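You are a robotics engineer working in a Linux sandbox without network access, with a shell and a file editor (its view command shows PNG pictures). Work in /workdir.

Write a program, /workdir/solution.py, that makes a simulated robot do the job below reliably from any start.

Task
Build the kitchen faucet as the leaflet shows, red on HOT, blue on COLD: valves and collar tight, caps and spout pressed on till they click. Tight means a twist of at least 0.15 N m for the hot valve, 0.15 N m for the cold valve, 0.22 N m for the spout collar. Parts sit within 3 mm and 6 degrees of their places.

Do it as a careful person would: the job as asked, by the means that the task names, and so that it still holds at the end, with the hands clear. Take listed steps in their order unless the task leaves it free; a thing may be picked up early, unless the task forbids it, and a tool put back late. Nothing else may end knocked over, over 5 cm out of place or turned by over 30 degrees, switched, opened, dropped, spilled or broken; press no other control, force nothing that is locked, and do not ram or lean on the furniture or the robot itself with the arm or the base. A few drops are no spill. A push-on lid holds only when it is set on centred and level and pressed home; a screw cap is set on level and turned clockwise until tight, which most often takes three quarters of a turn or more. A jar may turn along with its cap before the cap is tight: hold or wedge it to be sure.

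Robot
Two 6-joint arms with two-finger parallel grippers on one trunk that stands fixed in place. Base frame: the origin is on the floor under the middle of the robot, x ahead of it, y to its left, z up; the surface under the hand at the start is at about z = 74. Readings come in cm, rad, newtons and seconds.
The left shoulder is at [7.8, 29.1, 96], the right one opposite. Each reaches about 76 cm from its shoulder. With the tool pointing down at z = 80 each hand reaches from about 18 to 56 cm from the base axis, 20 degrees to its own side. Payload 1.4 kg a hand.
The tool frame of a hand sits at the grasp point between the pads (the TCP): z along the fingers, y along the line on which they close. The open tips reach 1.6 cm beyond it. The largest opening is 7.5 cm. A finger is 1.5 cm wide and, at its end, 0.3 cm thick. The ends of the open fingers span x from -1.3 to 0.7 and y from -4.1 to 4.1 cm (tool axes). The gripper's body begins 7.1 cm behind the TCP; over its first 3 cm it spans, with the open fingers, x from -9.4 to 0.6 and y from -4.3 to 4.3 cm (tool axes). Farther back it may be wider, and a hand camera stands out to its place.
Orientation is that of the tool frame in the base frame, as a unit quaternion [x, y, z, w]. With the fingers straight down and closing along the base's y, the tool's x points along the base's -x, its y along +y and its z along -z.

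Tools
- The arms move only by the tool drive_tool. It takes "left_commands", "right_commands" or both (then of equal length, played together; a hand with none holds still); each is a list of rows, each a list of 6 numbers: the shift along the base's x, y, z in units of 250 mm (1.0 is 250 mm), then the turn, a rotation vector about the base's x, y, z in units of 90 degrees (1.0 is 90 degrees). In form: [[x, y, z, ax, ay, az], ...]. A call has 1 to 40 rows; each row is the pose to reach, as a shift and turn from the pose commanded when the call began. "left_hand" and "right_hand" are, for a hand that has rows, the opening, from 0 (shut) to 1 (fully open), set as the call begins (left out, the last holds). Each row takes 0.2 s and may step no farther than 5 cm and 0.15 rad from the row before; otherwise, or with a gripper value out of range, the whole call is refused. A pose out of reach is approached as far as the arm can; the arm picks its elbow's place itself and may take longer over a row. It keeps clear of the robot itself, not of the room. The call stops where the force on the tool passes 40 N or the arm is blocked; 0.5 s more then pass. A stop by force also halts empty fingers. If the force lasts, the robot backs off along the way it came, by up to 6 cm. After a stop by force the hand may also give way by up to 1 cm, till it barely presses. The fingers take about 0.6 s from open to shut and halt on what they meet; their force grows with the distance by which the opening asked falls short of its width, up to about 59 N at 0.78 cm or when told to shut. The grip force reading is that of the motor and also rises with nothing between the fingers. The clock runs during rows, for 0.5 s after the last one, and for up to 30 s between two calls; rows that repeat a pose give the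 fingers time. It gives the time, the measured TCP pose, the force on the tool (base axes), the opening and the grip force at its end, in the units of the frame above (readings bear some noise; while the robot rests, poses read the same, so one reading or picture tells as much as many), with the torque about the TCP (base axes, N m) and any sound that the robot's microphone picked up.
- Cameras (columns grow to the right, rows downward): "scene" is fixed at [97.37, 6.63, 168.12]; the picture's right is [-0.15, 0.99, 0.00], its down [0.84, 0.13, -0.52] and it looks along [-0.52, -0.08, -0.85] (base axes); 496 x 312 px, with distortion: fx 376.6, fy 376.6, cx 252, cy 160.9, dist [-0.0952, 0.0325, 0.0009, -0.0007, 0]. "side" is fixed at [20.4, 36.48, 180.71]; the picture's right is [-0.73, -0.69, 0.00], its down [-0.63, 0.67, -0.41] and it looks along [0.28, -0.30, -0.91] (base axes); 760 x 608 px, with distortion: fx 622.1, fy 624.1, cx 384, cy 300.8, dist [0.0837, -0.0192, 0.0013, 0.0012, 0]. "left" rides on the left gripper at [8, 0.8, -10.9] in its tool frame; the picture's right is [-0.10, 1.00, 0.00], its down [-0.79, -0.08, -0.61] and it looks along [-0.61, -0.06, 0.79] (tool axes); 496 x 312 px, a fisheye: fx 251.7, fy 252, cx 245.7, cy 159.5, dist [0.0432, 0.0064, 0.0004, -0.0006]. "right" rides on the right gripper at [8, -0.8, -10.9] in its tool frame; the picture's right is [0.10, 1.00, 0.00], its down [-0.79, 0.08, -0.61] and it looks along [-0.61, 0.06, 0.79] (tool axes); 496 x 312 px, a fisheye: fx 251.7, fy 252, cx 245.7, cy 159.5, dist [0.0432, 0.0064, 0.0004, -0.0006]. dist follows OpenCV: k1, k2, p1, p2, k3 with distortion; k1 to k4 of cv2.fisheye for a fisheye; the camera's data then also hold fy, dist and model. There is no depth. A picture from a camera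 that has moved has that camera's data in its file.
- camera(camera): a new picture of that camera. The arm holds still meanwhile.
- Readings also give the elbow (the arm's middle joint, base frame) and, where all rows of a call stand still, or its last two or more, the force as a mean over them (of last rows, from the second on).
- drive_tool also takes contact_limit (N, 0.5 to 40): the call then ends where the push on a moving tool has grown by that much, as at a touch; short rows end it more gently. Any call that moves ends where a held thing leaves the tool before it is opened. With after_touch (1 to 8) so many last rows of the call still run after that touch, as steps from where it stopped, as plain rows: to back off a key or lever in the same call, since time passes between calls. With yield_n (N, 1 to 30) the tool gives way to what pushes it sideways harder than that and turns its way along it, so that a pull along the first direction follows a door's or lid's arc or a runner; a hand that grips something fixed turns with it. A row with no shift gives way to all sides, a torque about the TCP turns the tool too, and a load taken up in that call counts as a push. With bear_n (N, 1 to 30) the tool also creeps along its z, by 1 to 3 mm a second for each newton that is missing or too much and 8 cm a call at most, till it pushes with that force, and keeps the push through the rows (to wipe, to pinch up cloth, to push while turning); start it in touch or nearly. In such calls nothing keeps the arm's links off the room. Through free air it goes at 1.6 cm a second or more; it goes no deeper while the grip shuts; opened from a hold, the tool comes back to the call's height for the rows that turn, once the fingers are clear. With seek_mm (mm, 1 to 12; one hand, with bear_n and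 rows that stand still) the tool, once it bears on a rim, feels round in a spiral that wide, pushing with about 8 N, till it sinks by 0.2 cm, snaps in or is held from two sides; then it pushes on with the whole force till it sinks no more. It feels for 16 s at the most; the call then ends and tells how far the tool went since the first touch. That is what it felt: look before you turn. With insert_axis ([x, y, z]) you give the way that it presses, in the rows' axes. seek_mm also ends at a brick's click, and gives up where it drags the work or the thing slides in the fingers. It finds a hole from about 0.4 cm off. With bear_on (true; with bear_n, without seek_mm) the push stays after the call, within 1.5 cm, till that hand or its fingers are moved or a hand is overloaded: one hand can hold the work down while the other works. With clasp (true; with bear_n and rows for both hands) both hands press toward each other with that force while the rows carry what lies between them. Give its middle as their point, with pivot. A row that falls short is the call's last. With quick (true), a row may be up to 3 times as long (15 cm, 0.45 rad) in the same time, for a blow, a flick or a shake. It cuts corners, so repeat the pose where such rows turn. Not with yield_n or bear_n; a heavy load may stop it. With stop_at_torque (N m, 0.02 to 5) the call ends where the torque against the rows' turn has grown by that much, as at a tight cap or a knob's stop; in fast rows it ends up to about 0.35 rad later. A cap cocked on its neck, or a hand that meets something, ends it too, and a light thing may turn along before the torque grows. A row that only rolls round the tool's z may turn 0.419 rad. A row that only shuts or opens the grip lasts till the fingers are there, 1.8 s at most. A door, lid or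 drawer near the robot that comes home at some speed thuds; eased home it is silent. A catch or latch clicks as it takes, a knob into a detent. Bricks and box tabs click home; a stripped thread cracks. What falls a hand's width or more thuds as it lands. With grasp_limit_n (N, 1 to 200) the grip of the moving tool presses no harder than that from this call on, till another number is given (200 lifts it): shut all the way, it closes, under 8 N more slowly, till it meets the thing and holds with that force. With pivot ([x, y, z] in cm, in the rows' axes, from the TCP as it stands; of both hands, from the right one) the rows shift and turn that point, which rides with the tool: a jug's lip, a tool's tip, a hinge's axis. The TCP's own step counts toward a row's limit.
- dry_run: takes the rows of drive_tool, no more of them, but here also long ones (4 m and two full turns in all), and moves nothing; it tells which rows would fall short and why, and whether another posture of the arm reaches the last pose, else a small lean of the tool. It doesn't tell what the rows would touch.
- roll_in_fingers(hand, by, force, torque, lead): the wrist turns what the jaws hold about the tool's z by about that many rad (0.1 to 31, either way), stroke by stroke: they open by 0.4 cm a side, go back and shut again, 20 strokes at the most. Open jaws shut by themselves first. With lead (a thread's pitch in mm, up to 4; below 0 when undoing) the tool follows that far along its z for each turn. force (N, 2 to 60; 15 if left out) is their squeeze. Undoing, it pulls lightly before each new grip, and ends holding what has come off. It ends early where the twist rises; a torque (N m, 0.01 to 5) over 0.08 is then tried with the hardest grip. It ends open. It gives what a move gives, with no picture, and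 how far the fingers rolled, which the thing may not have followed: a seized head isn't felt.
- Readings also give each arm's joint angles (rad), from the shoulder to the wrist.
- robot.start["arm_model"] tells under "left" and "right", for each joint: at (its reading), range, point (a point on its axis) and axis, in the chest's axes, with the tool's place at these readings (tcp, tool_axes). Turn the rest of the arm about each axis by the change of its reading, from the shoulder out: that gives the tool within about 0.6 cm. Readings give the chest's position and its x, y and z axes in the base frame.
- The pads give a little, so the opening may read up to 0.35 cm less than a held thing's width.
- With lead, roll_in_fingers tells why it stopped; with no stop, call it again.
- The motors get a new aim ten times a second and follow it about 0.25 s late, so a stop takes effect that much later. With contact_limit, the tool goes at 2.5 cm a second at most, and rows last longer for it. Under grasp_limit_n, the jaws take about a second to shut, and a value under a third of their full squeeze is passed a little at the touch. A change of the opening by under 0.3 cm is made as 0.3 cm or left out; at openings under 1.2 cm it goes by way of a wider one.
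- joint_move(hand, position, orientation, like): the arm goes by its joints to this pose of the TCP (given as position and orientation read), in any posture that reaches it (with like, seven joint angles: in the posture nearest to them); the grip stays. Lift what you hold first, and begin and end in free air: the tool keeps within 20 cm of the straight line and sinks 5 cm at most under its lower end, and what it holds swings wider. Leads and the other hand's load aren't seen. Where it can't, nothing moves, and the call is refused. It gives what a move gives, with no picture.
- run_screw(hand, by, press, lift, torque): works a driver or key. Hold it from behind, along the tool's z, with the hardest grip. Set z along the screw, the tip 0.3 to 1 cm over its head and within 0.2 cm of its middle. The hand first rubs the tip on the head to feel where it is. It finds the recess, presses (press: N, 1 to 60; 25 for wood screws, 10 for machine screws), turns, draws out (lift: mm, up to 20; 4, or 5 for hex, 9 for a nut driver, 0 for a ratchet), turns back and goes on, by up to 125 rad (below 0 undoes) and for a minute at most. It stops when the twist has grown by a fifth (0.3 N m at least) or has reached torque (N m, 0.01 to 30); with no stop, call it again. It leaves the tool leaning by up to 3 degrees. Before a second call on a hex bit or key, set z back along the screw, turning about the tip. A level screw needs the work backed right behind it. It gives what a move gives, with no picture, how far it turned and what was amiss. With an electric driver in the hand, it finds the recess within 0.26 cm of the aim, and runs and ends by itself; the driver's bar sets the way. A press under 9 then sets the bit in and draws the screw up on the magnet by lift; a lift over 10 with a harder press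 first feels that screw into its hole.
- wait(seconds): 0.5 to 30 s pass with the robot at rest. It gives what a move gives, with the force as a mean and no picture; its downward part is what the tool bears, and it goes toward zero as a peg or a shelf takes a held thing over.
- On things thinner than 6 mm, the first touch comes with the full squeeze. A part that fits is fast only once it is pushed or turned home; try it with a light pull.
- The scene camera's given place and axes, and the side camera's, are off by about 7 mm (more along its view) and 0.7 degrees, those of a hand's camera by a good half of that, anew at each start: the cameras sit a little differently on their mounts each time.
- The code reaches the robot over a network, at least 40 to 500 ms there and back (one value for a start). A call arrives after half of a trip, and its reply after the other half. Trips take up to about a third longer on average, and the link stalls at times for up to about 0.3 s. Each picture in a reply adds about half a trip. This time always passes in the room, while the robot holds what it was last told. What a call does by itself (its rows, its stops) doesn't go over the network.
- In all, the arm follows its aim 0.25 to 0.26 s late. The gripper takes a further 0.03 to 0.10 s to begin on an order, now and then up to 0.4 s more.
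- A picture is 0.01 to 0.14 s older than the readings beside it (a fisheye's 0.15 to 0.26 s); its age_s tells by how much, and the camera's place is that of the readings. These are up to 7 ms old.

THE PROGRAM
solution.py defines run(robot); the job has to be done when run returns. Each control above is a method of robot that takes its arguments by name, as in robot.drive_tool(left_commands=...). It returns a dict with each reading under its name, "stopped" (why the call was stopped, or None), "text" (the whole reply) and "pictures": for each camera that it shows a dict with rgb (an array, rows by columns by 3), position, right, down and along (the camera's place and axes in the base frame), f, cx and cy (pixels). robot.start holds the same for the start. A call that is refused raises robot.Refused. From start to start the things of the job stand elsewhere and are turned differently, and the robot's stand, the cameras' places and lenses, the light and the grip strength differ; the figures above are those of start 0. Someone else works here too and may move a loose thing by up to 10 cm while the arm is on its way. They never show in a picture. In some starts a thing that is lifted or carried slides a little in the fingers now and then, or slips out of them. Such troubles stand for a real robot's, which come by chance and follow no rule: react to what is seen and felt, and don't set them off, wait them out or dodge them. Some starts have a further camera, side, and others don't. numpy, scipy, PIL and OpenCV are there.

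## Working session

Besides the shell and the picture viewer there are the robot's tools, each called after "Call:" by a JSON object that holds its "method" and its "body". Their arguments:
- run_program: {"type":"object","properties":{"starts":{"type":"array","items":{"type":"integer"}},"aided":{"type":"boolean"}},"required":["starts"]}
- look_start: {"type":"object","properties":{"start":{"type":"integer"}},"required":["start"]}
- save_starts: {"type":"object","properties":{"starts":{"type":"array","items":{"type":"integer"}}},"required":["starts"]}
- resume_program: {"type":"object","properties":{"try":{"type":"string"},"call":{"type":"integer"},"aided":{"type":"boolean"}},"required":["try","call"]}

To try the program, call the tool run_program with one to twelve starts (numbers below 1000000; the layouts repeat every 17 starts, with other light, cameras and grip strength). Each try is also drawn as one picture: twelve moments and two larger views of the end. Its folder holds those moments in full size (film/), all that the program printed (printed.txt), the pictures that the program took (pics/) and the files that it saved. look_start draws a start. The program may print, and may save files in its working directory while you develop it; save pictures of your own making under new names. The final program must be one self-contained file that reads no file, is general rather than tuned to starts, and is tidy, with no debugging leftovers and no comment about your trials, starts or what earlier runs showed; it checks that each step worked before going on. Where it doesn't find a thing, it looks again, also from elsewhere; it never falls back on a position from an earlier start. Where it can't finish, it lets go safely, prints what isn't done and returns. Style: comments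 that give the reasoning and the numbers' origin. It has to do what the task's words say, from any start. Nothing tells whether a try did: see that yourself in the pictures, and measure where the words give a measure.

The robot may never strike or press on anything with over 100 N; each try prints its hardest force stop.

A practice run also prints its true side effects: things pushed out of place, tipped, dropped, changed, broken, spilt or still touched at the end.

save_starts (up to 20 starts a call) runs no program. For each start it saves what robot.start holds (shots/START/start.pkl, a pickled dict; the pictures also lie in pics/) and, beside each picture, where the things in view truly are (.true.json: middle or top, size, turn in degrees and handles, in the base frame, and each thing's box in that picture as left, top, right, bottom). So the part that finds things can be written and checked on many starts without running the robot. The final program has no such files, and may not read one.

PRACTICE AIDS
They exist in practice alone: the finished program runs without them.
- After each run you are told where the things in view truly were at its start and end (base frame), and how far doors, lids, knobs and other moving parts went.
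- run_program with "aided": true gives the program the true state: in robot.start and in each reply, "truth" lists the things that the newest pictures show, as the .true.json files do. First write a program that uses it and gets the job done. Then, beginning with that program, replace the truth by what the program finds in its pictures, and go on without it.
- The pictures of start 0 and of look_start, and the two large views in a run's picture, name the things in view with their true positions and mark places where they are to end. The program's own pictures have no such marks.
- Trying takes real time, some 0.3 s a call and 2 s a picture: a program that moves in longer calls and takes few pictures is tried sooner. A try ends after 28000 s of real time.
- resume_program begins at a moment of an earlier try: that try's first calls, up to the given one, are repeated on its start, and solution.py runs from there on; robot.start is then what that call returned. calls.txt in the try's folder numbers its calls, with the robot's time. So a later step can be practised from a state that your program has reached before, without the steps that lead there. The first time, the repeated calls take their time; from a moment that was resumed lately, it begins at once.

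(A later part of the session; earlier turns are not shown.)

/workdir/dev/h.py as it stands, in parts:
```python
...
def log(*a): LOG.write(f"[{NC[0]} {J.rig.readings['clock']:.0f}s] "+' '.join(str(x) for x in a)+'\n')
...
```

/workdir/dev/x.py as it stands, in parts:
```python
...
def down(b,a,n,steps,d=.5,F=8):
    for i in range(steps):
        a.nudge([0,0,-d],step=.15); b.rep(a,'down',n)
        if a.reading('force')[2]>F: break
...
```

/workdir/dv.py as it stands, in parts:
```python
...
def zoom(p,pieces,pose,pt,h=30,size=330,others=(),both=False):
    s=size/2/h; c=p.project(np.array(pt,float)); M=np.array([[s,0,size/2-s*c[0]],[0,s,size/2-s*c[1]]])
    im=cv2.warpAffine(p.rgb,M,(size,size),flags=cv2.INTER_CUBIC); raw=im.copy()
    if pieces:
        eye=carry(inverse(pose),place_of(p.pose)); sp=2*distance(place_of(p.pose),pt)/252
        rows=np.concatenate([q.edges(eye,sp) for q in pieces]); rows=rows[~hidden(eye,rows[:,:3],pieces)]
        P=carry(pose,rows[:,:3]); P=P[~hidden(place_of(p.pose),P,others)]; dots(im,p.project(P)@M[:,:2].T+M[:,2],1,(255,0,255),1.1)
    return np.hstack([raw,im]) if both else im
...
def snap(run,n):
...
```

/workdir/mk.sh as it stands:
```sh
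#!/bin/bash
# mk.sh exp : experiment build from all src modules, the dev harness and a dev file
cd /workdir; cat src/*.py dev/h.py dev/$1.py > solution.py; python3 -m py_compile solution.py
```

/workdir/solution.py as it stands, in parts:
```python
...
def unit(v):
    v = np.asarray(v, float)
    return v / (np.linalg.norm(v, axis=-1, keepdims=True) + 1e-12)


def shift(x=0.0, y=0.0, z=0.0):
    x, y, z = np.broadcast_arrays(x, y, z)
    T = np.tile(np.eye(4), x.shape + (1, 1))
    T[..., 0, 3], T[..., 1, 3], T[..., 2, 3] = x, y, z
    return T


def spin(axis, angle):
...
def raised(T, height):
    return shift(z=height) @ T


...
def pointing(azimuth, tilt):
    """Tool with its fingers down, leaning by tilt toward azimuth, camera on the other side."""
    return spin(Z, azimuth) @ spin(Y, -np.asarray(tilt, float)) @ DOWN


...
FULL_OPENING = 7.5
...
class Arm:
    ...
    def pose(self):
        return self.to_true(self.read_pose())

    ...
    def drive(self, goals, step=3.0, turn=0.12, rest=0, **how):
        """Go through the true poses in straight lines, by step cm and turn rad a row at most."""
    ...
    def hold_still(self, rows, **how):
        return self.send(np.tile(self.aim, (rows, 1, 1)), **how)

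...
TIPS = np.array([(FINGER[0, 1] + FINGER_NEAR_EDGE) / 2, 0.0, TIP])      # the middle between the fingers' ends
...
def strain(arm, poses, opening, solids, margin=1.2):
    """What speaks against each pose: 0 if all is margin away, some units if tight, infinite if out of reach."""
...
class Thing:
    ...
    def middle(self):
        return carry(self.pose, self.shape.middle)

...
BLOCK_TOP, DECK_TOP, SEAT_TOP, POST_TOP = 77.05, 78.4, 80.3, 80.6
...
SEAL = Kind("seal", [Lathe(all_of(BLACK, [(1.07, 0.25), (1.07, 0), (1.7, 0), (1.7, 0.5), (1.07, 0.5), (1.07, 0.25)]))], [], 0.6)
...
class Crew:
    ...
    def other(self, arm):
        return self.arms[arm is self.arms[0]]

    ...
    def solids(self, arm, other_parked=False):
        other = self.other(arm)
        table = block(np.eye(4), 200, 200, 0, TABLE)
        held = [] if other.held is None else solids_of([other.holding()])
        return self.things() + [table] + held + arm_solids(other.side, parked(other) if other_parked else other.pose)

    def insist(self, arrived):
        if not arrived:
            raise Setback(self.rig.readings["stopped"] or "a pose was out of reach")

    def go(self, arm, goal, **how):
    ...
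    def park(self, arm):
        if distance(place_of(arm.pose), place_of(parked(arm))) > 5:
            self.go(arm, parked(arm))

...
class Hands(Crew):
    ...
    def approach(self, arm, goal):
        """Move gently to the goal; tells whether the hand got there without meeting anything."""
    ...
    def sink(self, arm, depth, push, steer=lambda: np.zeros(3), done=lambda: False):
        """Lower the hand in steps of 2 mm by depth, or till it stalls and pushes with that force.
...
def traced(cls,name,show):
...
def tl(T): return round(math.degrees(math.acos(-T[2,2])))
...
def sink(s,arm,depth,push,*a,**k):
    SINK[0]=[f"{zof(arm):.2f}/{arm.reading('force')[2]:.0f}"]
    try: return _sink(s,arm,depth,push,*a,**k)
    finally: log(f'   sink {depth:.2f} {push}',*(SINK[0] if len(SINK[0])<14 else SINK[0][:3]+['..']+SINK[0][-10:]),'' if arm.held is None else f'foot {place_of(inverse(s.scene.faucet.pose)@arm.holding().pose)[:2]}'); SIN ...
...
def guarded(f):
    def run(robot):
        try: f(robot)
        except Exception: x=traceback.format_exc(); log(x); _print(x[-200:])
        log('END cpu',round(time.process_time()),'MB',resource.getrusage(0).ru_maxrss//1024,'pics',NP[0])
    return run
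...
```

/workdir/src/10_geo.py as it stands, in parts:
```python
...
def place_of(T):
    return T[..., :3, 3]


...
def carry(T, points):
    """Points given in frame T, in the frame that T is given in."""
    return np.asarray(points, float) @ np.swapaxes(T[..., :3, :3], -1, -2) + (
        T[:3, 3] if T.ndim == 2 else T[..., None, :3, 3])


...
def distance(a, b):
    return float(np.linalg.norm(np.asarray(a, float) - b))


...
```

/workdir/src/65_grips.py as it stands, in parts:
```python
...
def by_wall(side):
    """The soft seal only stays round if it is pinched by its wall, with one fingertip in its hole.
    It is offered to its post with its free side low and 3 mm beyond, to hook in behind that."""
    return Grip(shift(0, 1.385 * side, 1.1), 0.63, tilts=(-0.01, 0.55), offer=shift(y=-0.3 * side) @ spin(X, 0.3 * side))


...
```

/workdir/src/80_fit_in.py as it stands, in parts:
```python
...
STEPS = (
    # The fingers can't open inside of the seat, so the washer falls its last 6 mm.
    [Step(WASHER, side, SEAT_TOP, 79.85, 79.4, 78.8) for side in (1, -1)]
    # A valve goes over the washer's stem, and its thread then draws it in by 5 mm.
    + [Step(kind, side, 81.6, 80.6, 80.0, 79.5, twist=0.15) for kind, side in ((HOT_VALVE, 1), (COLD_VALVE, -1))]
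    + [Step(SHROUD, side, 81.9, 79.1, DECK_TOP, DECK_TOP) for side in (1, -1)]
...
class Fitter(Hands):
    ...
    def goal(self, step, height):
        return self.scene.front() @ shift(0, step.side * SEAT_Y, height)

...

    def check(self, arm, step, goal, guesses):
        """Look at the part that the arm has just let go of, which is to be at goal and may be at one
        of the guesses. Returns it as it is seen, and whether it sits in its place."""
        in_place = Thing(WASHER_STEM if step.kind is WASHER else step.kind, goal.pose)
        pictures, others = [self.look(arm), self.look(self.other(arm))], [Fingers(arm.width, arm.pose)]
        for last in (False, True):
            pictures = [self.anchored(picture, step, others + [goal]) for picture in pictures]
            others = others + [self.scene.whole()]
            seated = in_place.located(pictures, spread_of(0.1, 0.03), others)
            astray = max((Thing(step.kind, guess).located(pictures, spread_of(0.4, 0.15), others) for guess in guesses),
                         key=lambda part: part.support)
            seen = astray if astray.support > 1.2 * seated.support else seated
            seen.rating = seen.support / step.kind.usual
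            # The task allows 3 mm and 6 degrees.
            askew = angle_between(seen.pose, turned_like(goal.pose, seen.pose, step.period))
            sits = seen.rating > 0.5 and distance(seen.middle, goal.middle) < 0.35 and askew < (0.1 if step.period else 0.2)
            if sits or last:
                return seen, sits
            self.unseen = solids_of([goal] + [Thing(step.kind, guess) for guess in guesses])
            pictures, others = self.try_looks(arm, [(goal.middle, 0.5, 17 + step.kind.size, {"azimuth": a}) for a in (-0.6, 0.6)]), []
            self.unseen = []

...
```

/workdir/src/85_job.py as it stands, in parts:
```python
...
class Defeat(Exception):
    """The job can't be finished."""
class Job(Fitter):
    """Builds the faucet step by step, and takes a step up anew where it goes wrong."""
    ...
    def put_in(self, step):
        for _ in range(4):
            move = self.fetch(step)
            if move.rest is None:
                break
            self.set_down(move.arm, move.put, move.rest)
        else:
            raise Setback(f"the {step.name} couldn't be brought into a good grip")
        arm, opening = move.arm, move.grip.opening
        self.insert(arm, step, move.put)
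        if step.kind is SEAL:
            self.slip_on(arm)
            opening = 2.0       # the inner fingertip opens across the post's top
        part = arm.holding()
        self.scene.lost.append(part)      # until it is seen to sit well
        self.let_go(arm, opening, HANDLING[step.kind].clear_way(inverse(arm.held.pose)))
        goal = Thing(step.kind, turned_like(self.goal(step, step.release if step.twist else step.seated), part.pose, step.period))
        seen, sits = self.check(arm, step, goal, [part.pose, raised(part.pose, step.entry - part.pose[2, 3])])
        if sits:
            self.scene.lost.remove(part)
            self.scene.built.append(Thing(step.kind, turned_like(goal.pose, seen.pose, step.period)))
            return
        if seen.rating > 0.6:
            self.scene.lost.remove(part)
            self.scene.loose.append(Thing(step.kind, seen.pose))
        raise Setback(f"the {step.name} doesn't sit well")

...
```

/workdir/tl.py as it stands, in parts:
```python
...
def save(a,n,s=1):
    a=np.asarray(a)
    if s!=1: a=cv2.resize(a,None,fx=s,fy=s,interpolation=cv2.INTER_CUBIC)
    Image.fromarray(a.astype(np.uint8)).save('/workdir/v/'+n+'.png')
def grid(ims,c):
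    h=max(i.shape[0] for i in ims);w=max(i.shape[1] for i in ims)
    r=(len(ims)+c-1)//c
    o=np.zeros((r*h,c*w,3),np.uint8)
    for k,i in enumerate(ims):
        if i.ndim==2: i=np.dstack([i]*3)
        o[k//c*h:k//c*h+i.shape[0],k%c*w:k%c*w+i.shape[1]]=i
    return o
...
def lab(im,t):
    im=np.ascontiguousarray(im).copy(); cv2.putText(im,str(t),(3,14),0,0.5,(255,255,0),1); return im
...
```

Call:
{"method": "run_program", "body": {"starts": [0,1,2,3,4,5,6,10], "aided": true}}

```text
start 0: the program ran to its end; ended at 83 s after 66 calls; force stops 0; side effects: none; picture: runs/025_start0/film.png
truly, at the start (base frame, cm): jumper washer middle [47.2, 17.1, 75.4], turned 38.0 degrees; valve shroud middle [60.0, 43.0, 76.6], turned -166.0 degrees; cross handle middle [33.1, -19.2, 74.8], turned -92.0 degrees; jumper washer middle [49.6, 31.9, 75.4], turned 157.0 degrees; valve shroud middle [33.9, 35.2, 76.6], turned 42.0 degrees; cross handle middle [63.7, 2.5, 74.8], turned -162.0 degrees; spout seal middle [54.6, -19.0, 74.2], turned -76.0 degrees; hot valve middle [69.2, 14.2, 75.3], turned 27.0 degrees; hot index cap middle [58.4, -18.9, 74.8], turned 150.0 degrees; cold valve middle [29.1, 17.0, 75.3], turned 100.0 degrees; cold index cap middle [32.6, -4.6, 74.8], turned 77.0 degrees; spout collar middle [40.0, 24.6, 75.7], turned -15.0 degrees; swan neck spout middle [60.7, -36.0, 83.5], turned -78.0 degrees; valve board middle [56.5, 29.0, 75.2], turned -90.0 degrees; spout board middle [59.2, -33.2, 75.6], turned -78.0 degrees
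truly, at the end (base frame, cm): jumper washer middle [47.2, 17.1, 75.4], turned 38.0 degrees; valve shroud middle [60.0, 43.0, 76.6], turned -166.0 degrees; cross handle middle [33.1, -19.2, 74.8], turned -92.0 degrees; jumper washer middle [49.6, 31.9, 75.4], turned 157.0 degrees; valve shroud middle [33.9, 35.2, 76.6], turned 42.0 degrees; cross handle middle [63.7, 2.5, 74.8], turned -162.0 degrees; spout seal middle [53.5, 0.0, 78.6], turned 33.0 degrees; hot valve middle [69.2, 14.2, 75.3], turned 27.0 degrees; hot index cap middle [58.4, -18.9, 74.8], turned 150.0 degrees; cold valve middle [29.1, 17.0, 75.3], turned 100.0 degrees; cold index cap middle [32.6, -4.6, 74.8], turned 77.0 degrees; spout collar middle [40.0, 24.6, 75.7], turned -15.0 degrees; swan neck spout middle [60.7, -36.0, 83.5], turned -78.0 degrees; valve board middle [56.5, 29.0, 75.2], turned -90.0 degrees; spout board middle [59.2, -33.2, 75.6], turned -78.0 degrees
The faucet is built.

start 1: the program ran to its end; ended at 107 s after 81 calls; force stops 0; side effects: none; picture: runs/025_start1/film.png
truly, at the start (base frame, cm): jumper washer middle [34.0, 16.5, 75.4], turned -165.0 degrees; valve shroud middle [40.5, 27.2, 76.6], turned -21.0 degrees; cross handle middle [37.8, -12.5, 74.8], turned -20.0 degrees; jumper washer middle [68.9, 29.7, 75.4], turned -19.0 degrees; valve shroud middle [37.7, 40.7, 76.6], turned 148.0 degrees; cross handle middle [28.1, 0.1, 74.8], turned -65.0 degrees; spout seal middle [52.1, -17.0, 74.2], turned 128.0 degrees; hot valve middle [39.9, -1.2, 75.3], turned -71.0 degrees; hot index cap middle [35.3, 8.7, 74.8], turned -102.0 degrees; cold valve middle [32.4, 23.8, 75.3], turned 109.0 degrees; cold index cap middle [41.8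, 18.1, 74.8], turned 132.0 degrees; spout collar middle [27.0, -11.0, 75.7], turned 59.0 degrees; swan neck spout middle [44.0, -35.0, 83.5], turned -87.0 degrees; spout board middle [43.0, -32.0, 75.6], turned -87.0 degrees; valve board middle [51.5, 29.0, 75.2], turned -90.0 degrees
truly, at the end (base frame, cm): jumper washer middle [34.0, 16.5, 75.4], turned -165.0 degrees; valve shroud middle [40.5, 27.2, 76.6], turned -21.0 degrees; cross handle middle [37.8, -12.5, 74.8], turned -20.0 degrees; jumper washer middle [68.9, 29.7, 75.4], turned -19.0 degrees; valve shroud middle [37.7, 40.7, 76.6], turned 148.0 degrees; cross handle middle [28.1, 0.1, 74.8], turned -65.0 degrees; spout seal middle [48.5, 0.0, 80.0], turned -133.0 degrees; hot valve middle [39.9, -1.2, 75.3], turned -71.0 degrees; hot index cap middle [35.3, 8.7, 74.8], turned -102.0 degrees; cold valve middle [32.4, 23.8, 75.3], turned 109.0 degrees; cold index cap middle [41.8, 18.1, 74.8], turned 132.0 degrees; spout collar middle [27.0, -11.0, 75.7], turned 59.0 degrees; swan neck spout middle [44.0, -35.0, 83.5], turned -87.0 degrees; spout board middle [43.0, -32.0, 75.6], turned -87.0 degrees; valve board middle [51.5, 29.0, 75.2], turned -90.0 degrees
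Giving up: dev: not seated
Not done: seal

start 2: the program ran to its end; ended at 249 s after 158 calls; force stops 0; side effects: none; picture: runs/025_start2/film.png
truly, at the start (base frame, cm): jumper washer middle [32.2, 22.0, 75.4], turned -146.0 degrees; valve shroud middle [26.3, 26.6, 76.6], turned -107.0 degrees; cross handle middle [28.0, -5.8, 74.8], turned -90.0 degrees; jumper washer middle [50.6, 3.6, 75.4], turned -127.0 degrees; valve shroud middle [20.5, -4.6, 76.6], turned -111.0 degrees; cross handle middle [26.3, -17.6, 74.8], turned 41.0 degrees; spout seal middle [48.7, -22.4, 74.2], turned 147.0 degrees; hot valve middle [18.4, 14.5, 75.3], turned -132.0 degrees; hot index cap middle [28.4, 2.9, 74.8], turned -91.0 degrees; cold valve middle [47.8, 12.0, 75.3], turned -61.0 degrees; cold index cap middle [21.4, 2.5, 74.8], turned 34.0 degrees; spout collar middle [24.7, -28.2, 75.7], turned -165.0 degrees; swan neck spout middle [41.6, -39.0, 83.5], turned -95.0 degrees; valve board middle [41.5, 24.0, 75.2], turned -90.0 degrees; spout board middle [41.0, -36.0, 75.6], turned -95.0 degrees; faucet leaflet middle [65.6, 2.7, 87.3], turned -88.0 degrees
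truly, at the end (base frame, cm): jumper washer middle [32.2, 22.0, 75.4], turned -146.0 degrees; valve shroud middle [26.3, 26.6, 76.6], turned -107.0 degrees; cross handle middle [28.0, -5.8, 74.8], turned -90.0 degrees; jumper washer middle [50.6, 3.6, 75.4], turned -127.0 degrees; valve shroud middle [20.5, -4.6, 76.6], turned -111.0 degrees; cross handle middle [26.3, -17.6, 74.8], turned 41.0 degrees; spout seal middle [38.7, -5.3, 80.1], turned 180.0 degrees; hot valve middle [18.4, 14.5, 75.3], turned -132.0 degrees; hot index cap middle [28.4, 2.9, 74.8], turned -91.0 degrees; cold valve middle [47.8, 12.0, 75.3], turned -61.0 degrees; cold index cap middle [21.4, 2.5, 74.8], turned 34.0 degrees; spout collar middle [24.7, -28.2, 75.7], turned -165.0 degrees; swan neck spout middle [41.6, -39.0, 83.5], turned -95.0 degrees; spout board middle [41.0, -36.0, 75.6], turned -95.0 degrees; valve board middle [41.5, 24.0, 75.2], turned -90.0 degrees
Giving up: dev: not seated
Not done: seal

start 3: the program ran to its end; ended at 84 s after 66 calls; force stops 0; side effects: none; picture: runs/025_start3/film.png
truly, at the start (base frame, cm): jumper washer middle [31.3, 25.9, 75.4], turned 54.0 degrees; valve shroud middle [55.0, 32.6, 76.6], turned 117.0 degrees; cross handle middle [24.3, -9.7, 74.8], turned -111.0 degrees; jumper washer middle [30.1, 1.4, 75.4], turned 74.0 degrees; valve shroud middle [34.6, 12.1, 76.6], turned 67.0 degrees; cross handle middle [21.6, 1.7, 74.8], turned 96.0 degrees; spout seal middle [38.1, -37.6, 74.2], turned 96.0 degrees; hot valve middle [23.2, 32.3, 75.3], turned -88.0 degrees; hot index cap middle [52.9, 2.0, 74.8], turned -111.0 degrees; cold valve middle [18.9, 23.2, 75.3], turned -172.0 degrees; cold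 index cap middle [55.4, -3.6, 74.8], turned 75.0 degrees; spout collar middle [24.8, 11.1, 75.7], turned -111.0 degrees; swan neck spout middle [50.4, -33.5, 83.5], turned -69.0 degrees; spout board middle [48.5, -31.0, 75.6], turned -69.0 degrees; valve board middle [46.5, 24.0, 75.2], turned -90.0 degrees
truly, at the end (base frame, cm): jumper washer middle [31.3, 25.9, 75.4], turned 54.0 degrees; valve shroud middle [55.0, 32.6, 76.6], turned 117.0 degrees; cross handle middle [24.3, -9.7, 74.8], turned -111.0 degrees; jumper washer middle [30.1, 1.4, 75.4], turned 74.0 degrees; valve shroud middle [34.6, 12.1, 76.6], turned 67.0 degrees; cross handle middle [21.6, 1.7, 74.8], turned 96.0 degrees; spout seal middle [43.5, -5.0, 80.0], turned 173.0 degrees; hot valve middle [23.2, 32.3, 75.3], turned -88.0 degrees; hot index cap middle [52.9, 2.0, 74.8], turned -111.0 degrees; cold valve middle [18.9, 23.2, 75.3], turned -172.0 degrees; cold index cap middle [55.4, -3.6, 74.8], turned 75.0 degrees; spout collar middle [24.8, 11.1, 75.7], turned -111.0 degrees; swan neck spout middle [50.4, -33.5, 83.5], turned -69.0 degrees; valve board middle [46.5, 24.0, 75.2], turned -90.0 degrees; spout board middle [48.5, -31.0, 75.6], turned -69.0 degrees
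Giving up: dev: not seated
Not done: seal

start 4: the program ran to its end; ended at 252 s after 154 calls; force stops 0; side effects: none; picture: runs/025_start4/film.png
truly, at the start (base frame, cm): jumper washer middle [42.2, 32.3, 75.4], turned -42.0 degrees; valve shroud middle [20.2, 29.6, 76.6], turned -154.0 degrees; cross handle middle [30.8, -10.5, 74.8], turned 91.0 degrees; jumper washer middle [29.0, 23.8, 75.4], turned 175.0 degrees; valve shroud middle [33.4, 0.0, 76.6], turned -96.0 degrees; cross handle middle [28.7, 13.7, 74.8], turned 176.0 degrees; spout seal middle [25.0, -2.7, 74.2], turned -153.0 degrees; hot valve middle [61.9, 40.0, 75.3], turned 169.0 degrees; hot index cap middle [56.9, 5.2, 74.8], turned -58.0 degrees; cold valve middle [58.5, 11.2, 75.3], turned -167.0 degrees; cold index cap middle [20.2, 7.6, 74.8], turned -137.0 degrees; spout collar middle [55.1, 20.5, 75.7], turned -83.0 degrees; swan neck spout middle [39.9, -31.2, 83.5], turned -75.0 degrees; spout board middle [38.3, -28.5, 75.6], turned -75.0 degrees; valve board middle [53.6, 34.4, 75.2], turned -105.0 degrees
truly, at the end (base frame, cm): jumper washer middle [42.2, 32.3, 75.4], turned -42.0 degrees; valve shroud middle [20.2, 29.6, 76.6], turned -154.0 degrees; cross handle middle [30.8, -10.5, 74.8], turned 91.0 degrees; jumper washer middle [29.0, 23.8, 75.4], turned 175.0 degrees; valve shroud middle [33.4, 0.0, 76.6], turned -96.0 degrees; cross handle middle [28.7, 13.7, 74.8], turned 176.0 degrees; spout seal middle [43.5, 5.0, 80.0], turned -138.0 degrees; hot valve middle [61.9, 40.0, 75.3], turned 169.0 degrees; hot index cap middle [56.9, 5.2, 74.8], turned -58.0 degrees; cold valve middle [58.5, 11.2, 75.3], turned -167.0 degrees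; cold index cap middle [20.2, 7.6, 74.8], turned -137.0 degrees; spout collar middle [55.1, 20.5, 75.7], turned -83.0 degrees; swan neck spout middle [39.9, -31.2, 83.5], turned -75.0 degrees; spout board middle [38.3, -28.5, 75.6], turned -75.0 degrees; valve board middle [53.6, 34.4, 75.2], turned -105.0 degrees
Giving up: dev: not seated
Not done: seal

start 5: the program ran to its end; ended at 103 s after 73 calls; force stops 0; side effects: none; picture: runs/025_start5/film.png
truly, at the start (base frame, cm): jumper washer middle [44.8, 12.0, 75.4], turned 30.0 degrees; valve shroud middle [34.8, 10.8, 76.6], turned -51.0 degrees; cross handle middle [40.2, -16.6, 74.8], turned -163.0 degrees; jumper washer middle [47.6, 30.0, 75.4], turned -95.0 degrees; valve shroud middle [40.4, 24.1, 76.6], turned 156.0 degrees; cross handle middle [44.6, -27.6, 74.8], turned 50.0 degrees; spout seal middle [63.6, -29.9, 75.2], turned -98.0 degrees; hot valve middle [61.5, 32.2, 75.3], turned 141.0 degrees; hot index cap middle [37.0, -34.8, 74.8], turned 173.0 degrees; cold valve middle [29.5, 29.7, 75.3], turned -44.0 degrees; cold index cap middle [61.2, -17.9, 74.8], turned -141.0 degrees; spout collar middle [39.6, -4.1, 75.7], turned -118.0 degrees; swan neck spout middle [67.7, -36.5, 83.5], turned -54.0 degrees; valve board middle [56.5, 24.2, 75.2], turned -83.0 degrees
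truly, at the end (base frame, cm): jumper washer middle [44.8, 12.0, 75.4], turned 30.0 degrees; valve shroud middle [34.8, 10.8, 76.6], turned -51.0 degrees; cross handle middle [40.2, -16.6, 74.8], turned -163.0 degrees; jumper washer middle [47.6, 30.0, 75.4], turned -95.0 degrees; valve shroud middle [40.4, 24.1, 76.6], turned 156.0 degrees; cross handle middle [38.1, -23.0, 74.8], turned 48.0 degrees; spout seal middle [53.5, -5.0, 80.0], turned -84.0 degrees; hot valve middle [61.5, 32.2, 75.3], turned 141.0 degrees; hot index cap middle [37.0, -34.8, 74.8], turned 173.0 degrees; cold valve middle [29.5, 29.7, 75.3], turned -44.0 degrees; cold index cap middle [61.2, -17.9, 74.8], turned -141.0 degrees; spout collar middle [39.6, -4.1, 75.7], turned -118.0 degrees; swan neck spout middle [67.7, -36.4, 83.5], turned -54.0 degrees; valve board middle [56.5, 24.2, 75.2], turned -83.0 degrees
Giving up: dev: not seated
Not done: seal

start 6: the program ran to its end; ended at 99 s after 67 calls; force stops 0; side effects: none; picture: runs/025_start6/film.png
truly, at the start (base frame, cm): jumper washer middle [57.0, 44.5, 75.4], turned 66.0 degrees; valve shroud middle [35.1, 39.2, 76.6], turned 4.0 degrees; cross handle middle [36.5, 7.5, 74.8], turned -141.0 degrees; jumper washer middle [42.5, 17.6, 75.4], turned 160.0 degrees; valve shroud middle [46.4, -4.2, 76.6], turned -47.0 degrees; cross handle middle [33.3, -5.7, 74.8], turned 163.0 degrees; spout seal middle [28.7, -19.2, 74.8], turned 45.0 degrees; hot valve middle [64.9, 36.6, 75.3], turned -123.0 degrees; hot index cap middle [43.1, 44.1, 74.8], turned 73.0 degrees; cold valve middle [51.7, 25.9, 75.4], turned -115.0 degrees; cold index cap middle [41.4, 32.8, 74.8], turned 35.0 degrees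; spout collar middle [34.5, 27.1, 75.7], turned -7.0 degrees; swan neck spout middle [40.9, -26.7, 83.5], turned -89.0 degrees; spout board middle [40.0, -23.7, 75.6], turned -89.0 degrees; valve board middle [54.8, 33.2, 75.2], turned -96.0 degrees
truly, at the end (base frame, cm): jumper washer middle [57.0, 44.5, 75.4], turned 66.0 degrees; valve shroud middle [35.1, 39.2, 76.6], turned 4.0 degrees; cross handle middle [36.5, 7.5, 74.8], turned -141.0 degrees; jumper washer middle [42.5, 17.6, 75.4], turned 160.0 degrees; valve shroud middle [46.4, -4.2, 76.6], turned -47.0 degrees; cross handle middle [33.3, -5.7, 74.8], turned 163.0 degrees; spout seal middle [53.4, 4.9, 80.1], turned 64.0 degrees; hot valve middle [64.9, 36.6, 75.3], turned -123.0 degrees; hot index cap middle [43.1, 44.1, 74.8], turned 73.0 degrees; cold valve middle [51.7, 25.9, 75.4], turned -115.0 degrees; cold index cap middle [41.4, 32.8, 74.8], turned 35.0 degrees; spout collar middle [34.5, 27.1, 75.7], turned -7.0 degrees; swan neck spout middle [40.9, -26.8, 83.5], turned -89.0 degrees; spout board middle [40.0, -23.8, 75.6], turned -89.0 degrees; valve board middle [54.8, 33.2, 75.2], turned -96.0 degrees
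Giving up: dev: not seated
Not done: seal

start 10: the program ran to its end; ended at 95 s after 67 calls; force stops 0; side effects: none; picture: runs/025_start10/film.png
truly, at the start (base frame, cm): jumper washer middle [32.0, 41.0, 75.4], turned -57.0 degrees; valve shroud middle [31.6, 26.7, 76.6], turned 129.0 degrees; cross handle middle [25.6, -4.5, 74.8], turned 21.0 degrees; jumper washer middle [39.6, 43.2, 75.4], turned 109.0 degrees; valve shroud middle [38.7, -2.0, 76.6], turned 15.0 degrees; cross handle middle [28.7, -22.4, 74.8], turned -145.0 degrees; spout seal middle [59.3, -13.6, 75.0], turned -171.0 degrees; hot valve middle [46.2, 29.7, 76.3], turned -145.0 degrees; hot index cap middle [59.4, 1.2, 74.8], turned -168.0 degrees; cold valve middle [52.7, 24.6, 75.4], turned -101.0 degrees; cold index cap middle [32.5, 18.1, 74.8], turned -171.0 degrees; spout collar middle [35.2, 9.2, 75.7], turned -156.0 degrees; swan neck spout middle [57.6, -24.9, 83.5], turned -86.0 degrees; valve board middle [50.7, 32.5, 75.2], turned -101.0 degrees; spout board middle [56.6, -22.0, 75.6], turned -86.0 degrees
truly, at the end (base frame, cm): jumper washer middle [32.0, 41.0, 75.4], turned -57.0 degrees; valve shroud middle [31.6, 26.7, 76.6], turned 129.0 degrees; cross handle middle [25.6, -4.5, 74.8], turned 21.0 degrees; jumper washer middle [39.6, 43.2, 75.4], turned 109.0 degrees; valve shroud middle [38.7, -2.0, 76.6], turned 15.0 degrees; cross handle middle [28.7, -22.4, 74.8], turned -145.0 degrees; spout seal middle [48.5, 5.0, 78.6], turned -164.0 degrees; hot valve middle [46.2, 29.7, 76.3], turned -145.0 degrees; hot index cap middle [59.4, 1.2, 74.8], turned -168.0 degrees; cold valve middle [52.7, 24.6, 75.4], turned -101.0 degrees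; cold index cap middle [32.5, 18.1, 74.8], turned -171.0 degrees; spout collar middle [35.2, 9.2, 75.7], turned -156.0 degrees; swan neck spout middle [57.6, -25.2, 83.5], turned -87.0 degrees; valve board middle [50.7, 32.5, 75.2], turned -101.0 degrees; spout board middle [56.6, -22.3, 75.6], turned -87.0 degrees
The faucet is built.
```

```bash
cd /workdir; for k in 1 2 3 4 5 6 10; do echo "=== $k"; grep -E "sink|slip|check" runs/025_start$k/log.txt | tail -3 | cut -c1-250; done; python3 - <<E
from dv import *
import re
ims=[]
for k in (1,2,3):
    run=f'025_start{k}'; n0=int(re.findall(r'slip pic (\d+)',open(f'runs/{run}/log.txt').read())[-1])
    for n in range(n0-3,n0+3):
        p=snap(run,n); c=carry(p.S.faucet.pose,(0,0,80.2))
        ims.append(lab(zoom(p,None,None,c,h=2.6*252/distance(c,place_of(p.pose)),size=250),f'{k} {n} {p.tag}'))
save(grid(ims,6),'s')
E
```

```text
=== 1
[51 69s]    sink 1.17 4.0 81.27/-1 81.26/0 81.07/0 80.91/0 80.79/0 80.63/0 80.52/-0 80.39/3 80.33/5 foot [-0.23  0.12]
[66 81s]    slip pic 13 [ 0.46 -0.15  0.13] tooly [-0.96 -0.04 -0.29] [-4.0, -2.0, 0.6]
[80 101s]    check pic 17 False rating 1.00 ['0.13/87 0.16/92', '0.59/115 0.64/111', '0.57/115 0.62/113'] off [ 0.07 -0.04  1.45] err [ 0.02 -0.01  0.04] tilt 18/18 true [48.5, 0.0, 80.0] yaw -133.0
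=== 2
[131 216s]    sink 1.24 4.0 81.34/1 81.27/-0 81.04/-0 80.81/1 80.66/-0 80.52/0 80.43/1 80.40/5 foot [ 0.15 -0.31]
[143 225s]    slip pic 39 [-0.27  0.44  0.08] tooly [-0.48  0.82  0.3 ] [1.3, -0.8, -0.4]
[157 244s]    check pic 43 False rating 0.55 ['0.13/93 0.21/91', '0.32/112 0.35/120', '0.32/112 0.35/123'] off [ 0.13 -0.1   1.64] err [-0.03  0.12  0.12] tilt 25/43 true [38.7, -5.3, 80.1] yaw 180.0
=== 3
[38 53s]    sink 1.26 4.0 81.36/-1 81.21/-0 80.98/-0 80.76/-0 80.70/1 80.51/0 80.36/2 80.31/5 foot [-0.21  0.22]
[51 62s]    slip pic 11 [ 0.34 -0.26  0.24] tooly [-0.66  0.69 -0.29] [-1.6, 0.2, -0.9]
[65 79s]    check pic 15 False rating 0.88 ['0.14/90 0.12/90', '0.52/118 0.56/108', '0.47/117 0.45/124'] off [ 0.01 -0.1   1.37] err [-0.02 -0.04 -0.05] tilt 19/18 true [43.5, -5.0, 80.0] yaw 173.0
=== 4
[126 216s]    sink 1.30 4.0 81.40/0 81.15/0 81.00/1 80.77/0 80.57/0 80.42/0 80.24/1 80.20/6 80.17/7 foot [-0.13 -0.1 ]
[139 227s]    slip pic 39 [0.29 0.3  0.1 ] tooly [0.65 0.7  0.29] [-0.8, -1.9, 0.2]
[153 247s]    check pic 43 False rating 0.93 ['0.16/91 0.19/90', '0.57/110 0.55/118', '0.58/111 0.56/118'] off [0.03 0.11 1.42] err [-0.02  0.06  0.01] tilt 22/19 true [43.5, 5.0, 80.0] yaw -138.0
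=== 5
[43 65s]    sink 1.20 4.0 81.30/-0 81.31/-1 81.29/1 80.97/-0 80.84/1 80.72/1 80.54/1 80.30/-0 80.26/4 80.21/4 80.16/5 foot [ 0.08 -0.14]
[58 78s]    slip pic 11 [-0.18  0.41  0.2 ] tooly [-0.48  0.83  0.29] [3.0, -0.7, 0.9]
[72 97s]    check pic 15 False rating 1.00 ['0.11/92 0.18/92', '0.65/113 0.57/119', '0.65/113 0.57/120'] off [-0.    0.09  1.49] err [0.04 0.04 0.07] tilt 19/17 true [53.5, -5.0, 80.0] yaw -84.0
=== 6
[37 63s]    sink 1.26 4.0 81.36/1 81.05/0 80.84/0 80.80/-1 80.60/1 80.56/-0 80.46/6 foot [-0.13 -0.22]
[52 75s]    slip pic 11 [0.31 0.33 0.23] tooly [0.48 0.83 0.28] [1.0, -3.0, 1.5]
[66 94s]    check pic 15 False rating 0.92 ['0.14/90 0.12/90', '0.54/111 0.58/119', '0.52/112 0.57/119'] off [0.01 0.06 1.61] err [0.07 0.08 0.09] tilt 28/27 true [53.4, 4.9, 80.1] yaw 64.0
=== 10
[43 62s]    sink 1.25 4.0 81.35/0 81.20/0 81.23/0 81.06/1 80.87/-0 80.62/-0 80.48/0 80.42/2 80.33/4 80.27/7 foot [-0.01  0.11]
[58 76s]    slip pic 11 [ 0.23 -0.35  0.16] tooly [-0.48  0.82 -0.3 ] [-3.1, 1.0, 0.5]
[65 84s]    check pic 13 True rating 0.75 ['0.46/83 0.48/50', '0.04/112 0.33/65', '0.04/115 0.32/65'] off [ 0.01 -0.02  0.03] err [ 0.01 -0.02  0.03] tilt 0/0 true [48.5, 5.0, 78.6] yaw -164.0
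```

View /workdir/v/s.png

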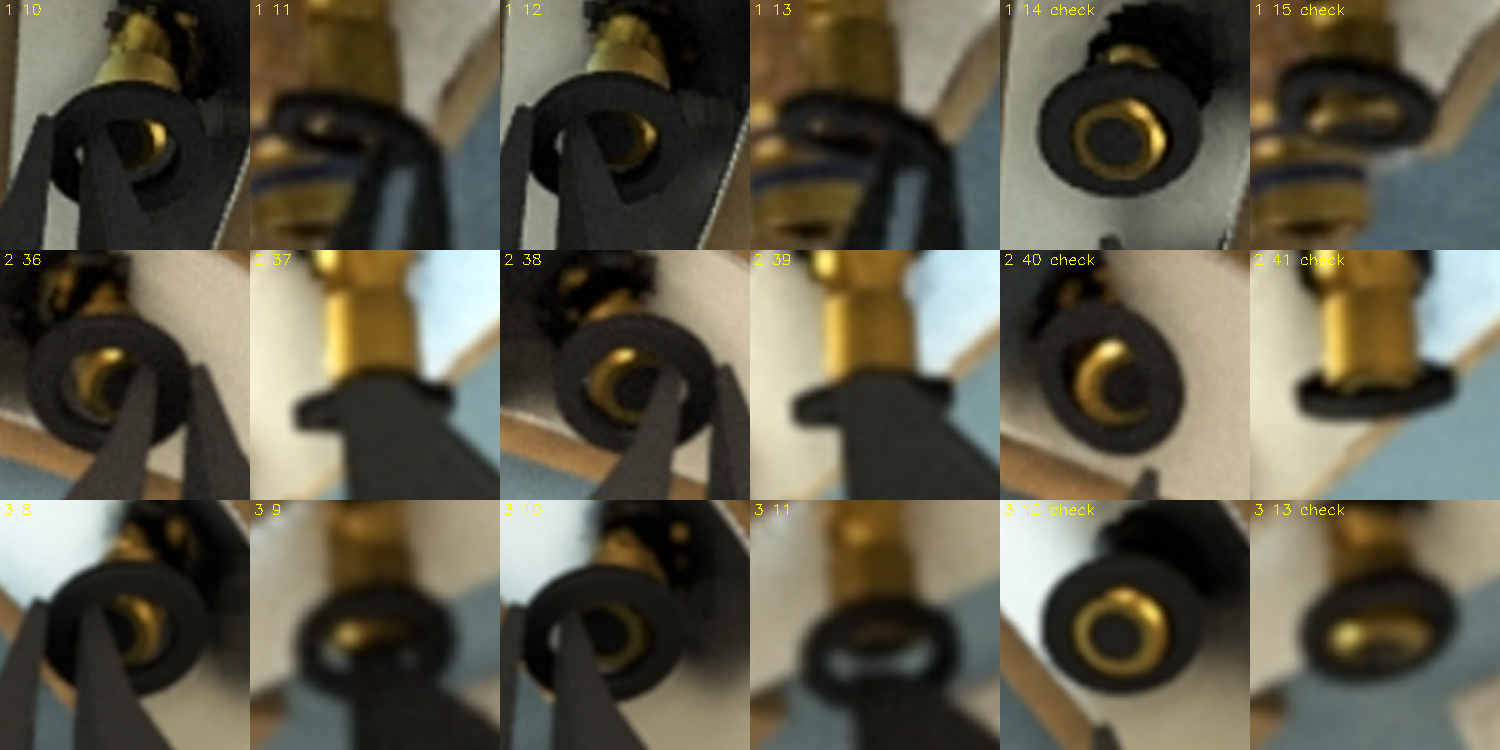

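```bash
cd /workdir; cat > dev/ed.py <<'E'
def sub(f,a,b):
    s=open(f).read(); assert s.count(a)==1,(f,s.count(a),a); open(f,'w').write(s.replace(a,b))
def between(f,a,b,new):
    s=open(f).read(); i=s.index(a); j=s.index(b,i); open(f,'w').write(s[:i]+new+s[j:])
E
python3 - <<'E'
exec(open('dev/ed.py').read())
sub('src/65_grips.py',"offer=shift(y=-0.3 * side) @ spin(X, 0.3 * side))","offer=shift(y=-0.25 * side) @ spin(X, 0.18 * side))")
sub('src/65_grips.py',"low and 3 mm beyond, to hook","low and a little beyond, to hook")
f='src/80_fit_in.py'
sub(f,"    def check(",'''    def ease_down(self, step, seal):
        """Free a seal that hangs cocked on its post: the shut fingers wipe its high side off the
        top and push it down. Returns the arm that has done it."""
        high = -unit(seal.pose[:3, 2] * [1, 1, 0])
        azimuths, tilts = (v.ravel() for v in np.meshgrid(np.radians(np.arange(-180, 180, 10)), np.arange(0, 0.8, 0.08)))
        tools = (shift(*place_of(self.goal(step, POST_TOP + 0.25)) + 1.45 * high) @ shift(z=0.55 * np.sin(tilts))
                 @ pointing(azimuths, tilts) @ shift(*-TIPS))
        # The fingertips fit beside the post best with their flat side to it.
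        costs = np.array([strain(arm, raised(tools, 1.0), 0.0, self.solids(arm, other_parked=True)) + strain(arm, raised(tools, -1.5), 0.0, [])
                          + strain(arm, raised(tools, 4.0), 0.0, []) + 3 * tilts ** 2 - 6 * (tools[:, :3, 1] @ high) ** 2 for arm in self.arms])
        which, k = np.unravel_index(costs.argmin(), costs.shape)
        arm, beside = self.arms[which], tools[k]
        start = shift(*-1.7 * high) @ beside
        self.park(self.other(arm))
        self.go(arm, raised(start, 3.0), opening=0.0)
        self.approach(arm, start)
        self.approach(arm, beside)
        self.sink(arm, 1.6, 6.0, lambda: (place_of(beside) - place_of(arm.pose)) * [1, 1, 0])
        self.insist(arm.drive([arm.pose, raised(beside, 1.0), raised(beside, 4.0)], step=1.0))
        arm.hold_still(1, opening=FULL_OPENING)
        return arm

    def check(''')
f='src/85_job.py'
sub(f,'''        seen, sits = self.check(arm, step, goal, [part.pose, raised(part.pose, step.entry - part.pose[2, 3])])
''','''        guesses = [part.pose, raised(part.pose, step.entry - part.pose[2, 3])]
        if step.kind is SEAL:      # it may hang on the post's edge, leaning any way
            guesses = [self.goal(step, 79.85) @ spin(Z, yaw) @ spin(Y, 0.5) for yaw in np.arange(6) * math.pi / 3]
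        seen, sits = self.check(arm, step, goal, guesses)
        for _ in range(5):
            if not sits and step.kind is SEAL and seen.rating > 0.45 and distance(seen.middle[:2], goal.middle[:2]) < 1.0:
                seen, sits = self.check(self.ease_down(step, seen), step, goal, guesses)
''')
E
cat > dev/g5.py <<'E'
# seal only; stops at the first verdict
STEPS[:]=STEPS[10:11]
traced(Job,'ease_down',lambda s,r,step,seal: f"{r.name} high {-unit(seal.pose[:3,2]*[1,1,0])} tool y {r.pose[:3,1]} tilt {tl(r.pose)}")
_put=Job.put_in
def put_in(s,step):
    try: return _put(s,step)
    except Setback as e:
        if 'sit well' in str(e): raise Defeat('dev: not seated')
        raise
Job.put_in=put_in
run=guarded(run)
E
./mk.sh g5; python3 -c "import ast;ast.parse(open('solution.py').read())"
```

```text
(no output)
```

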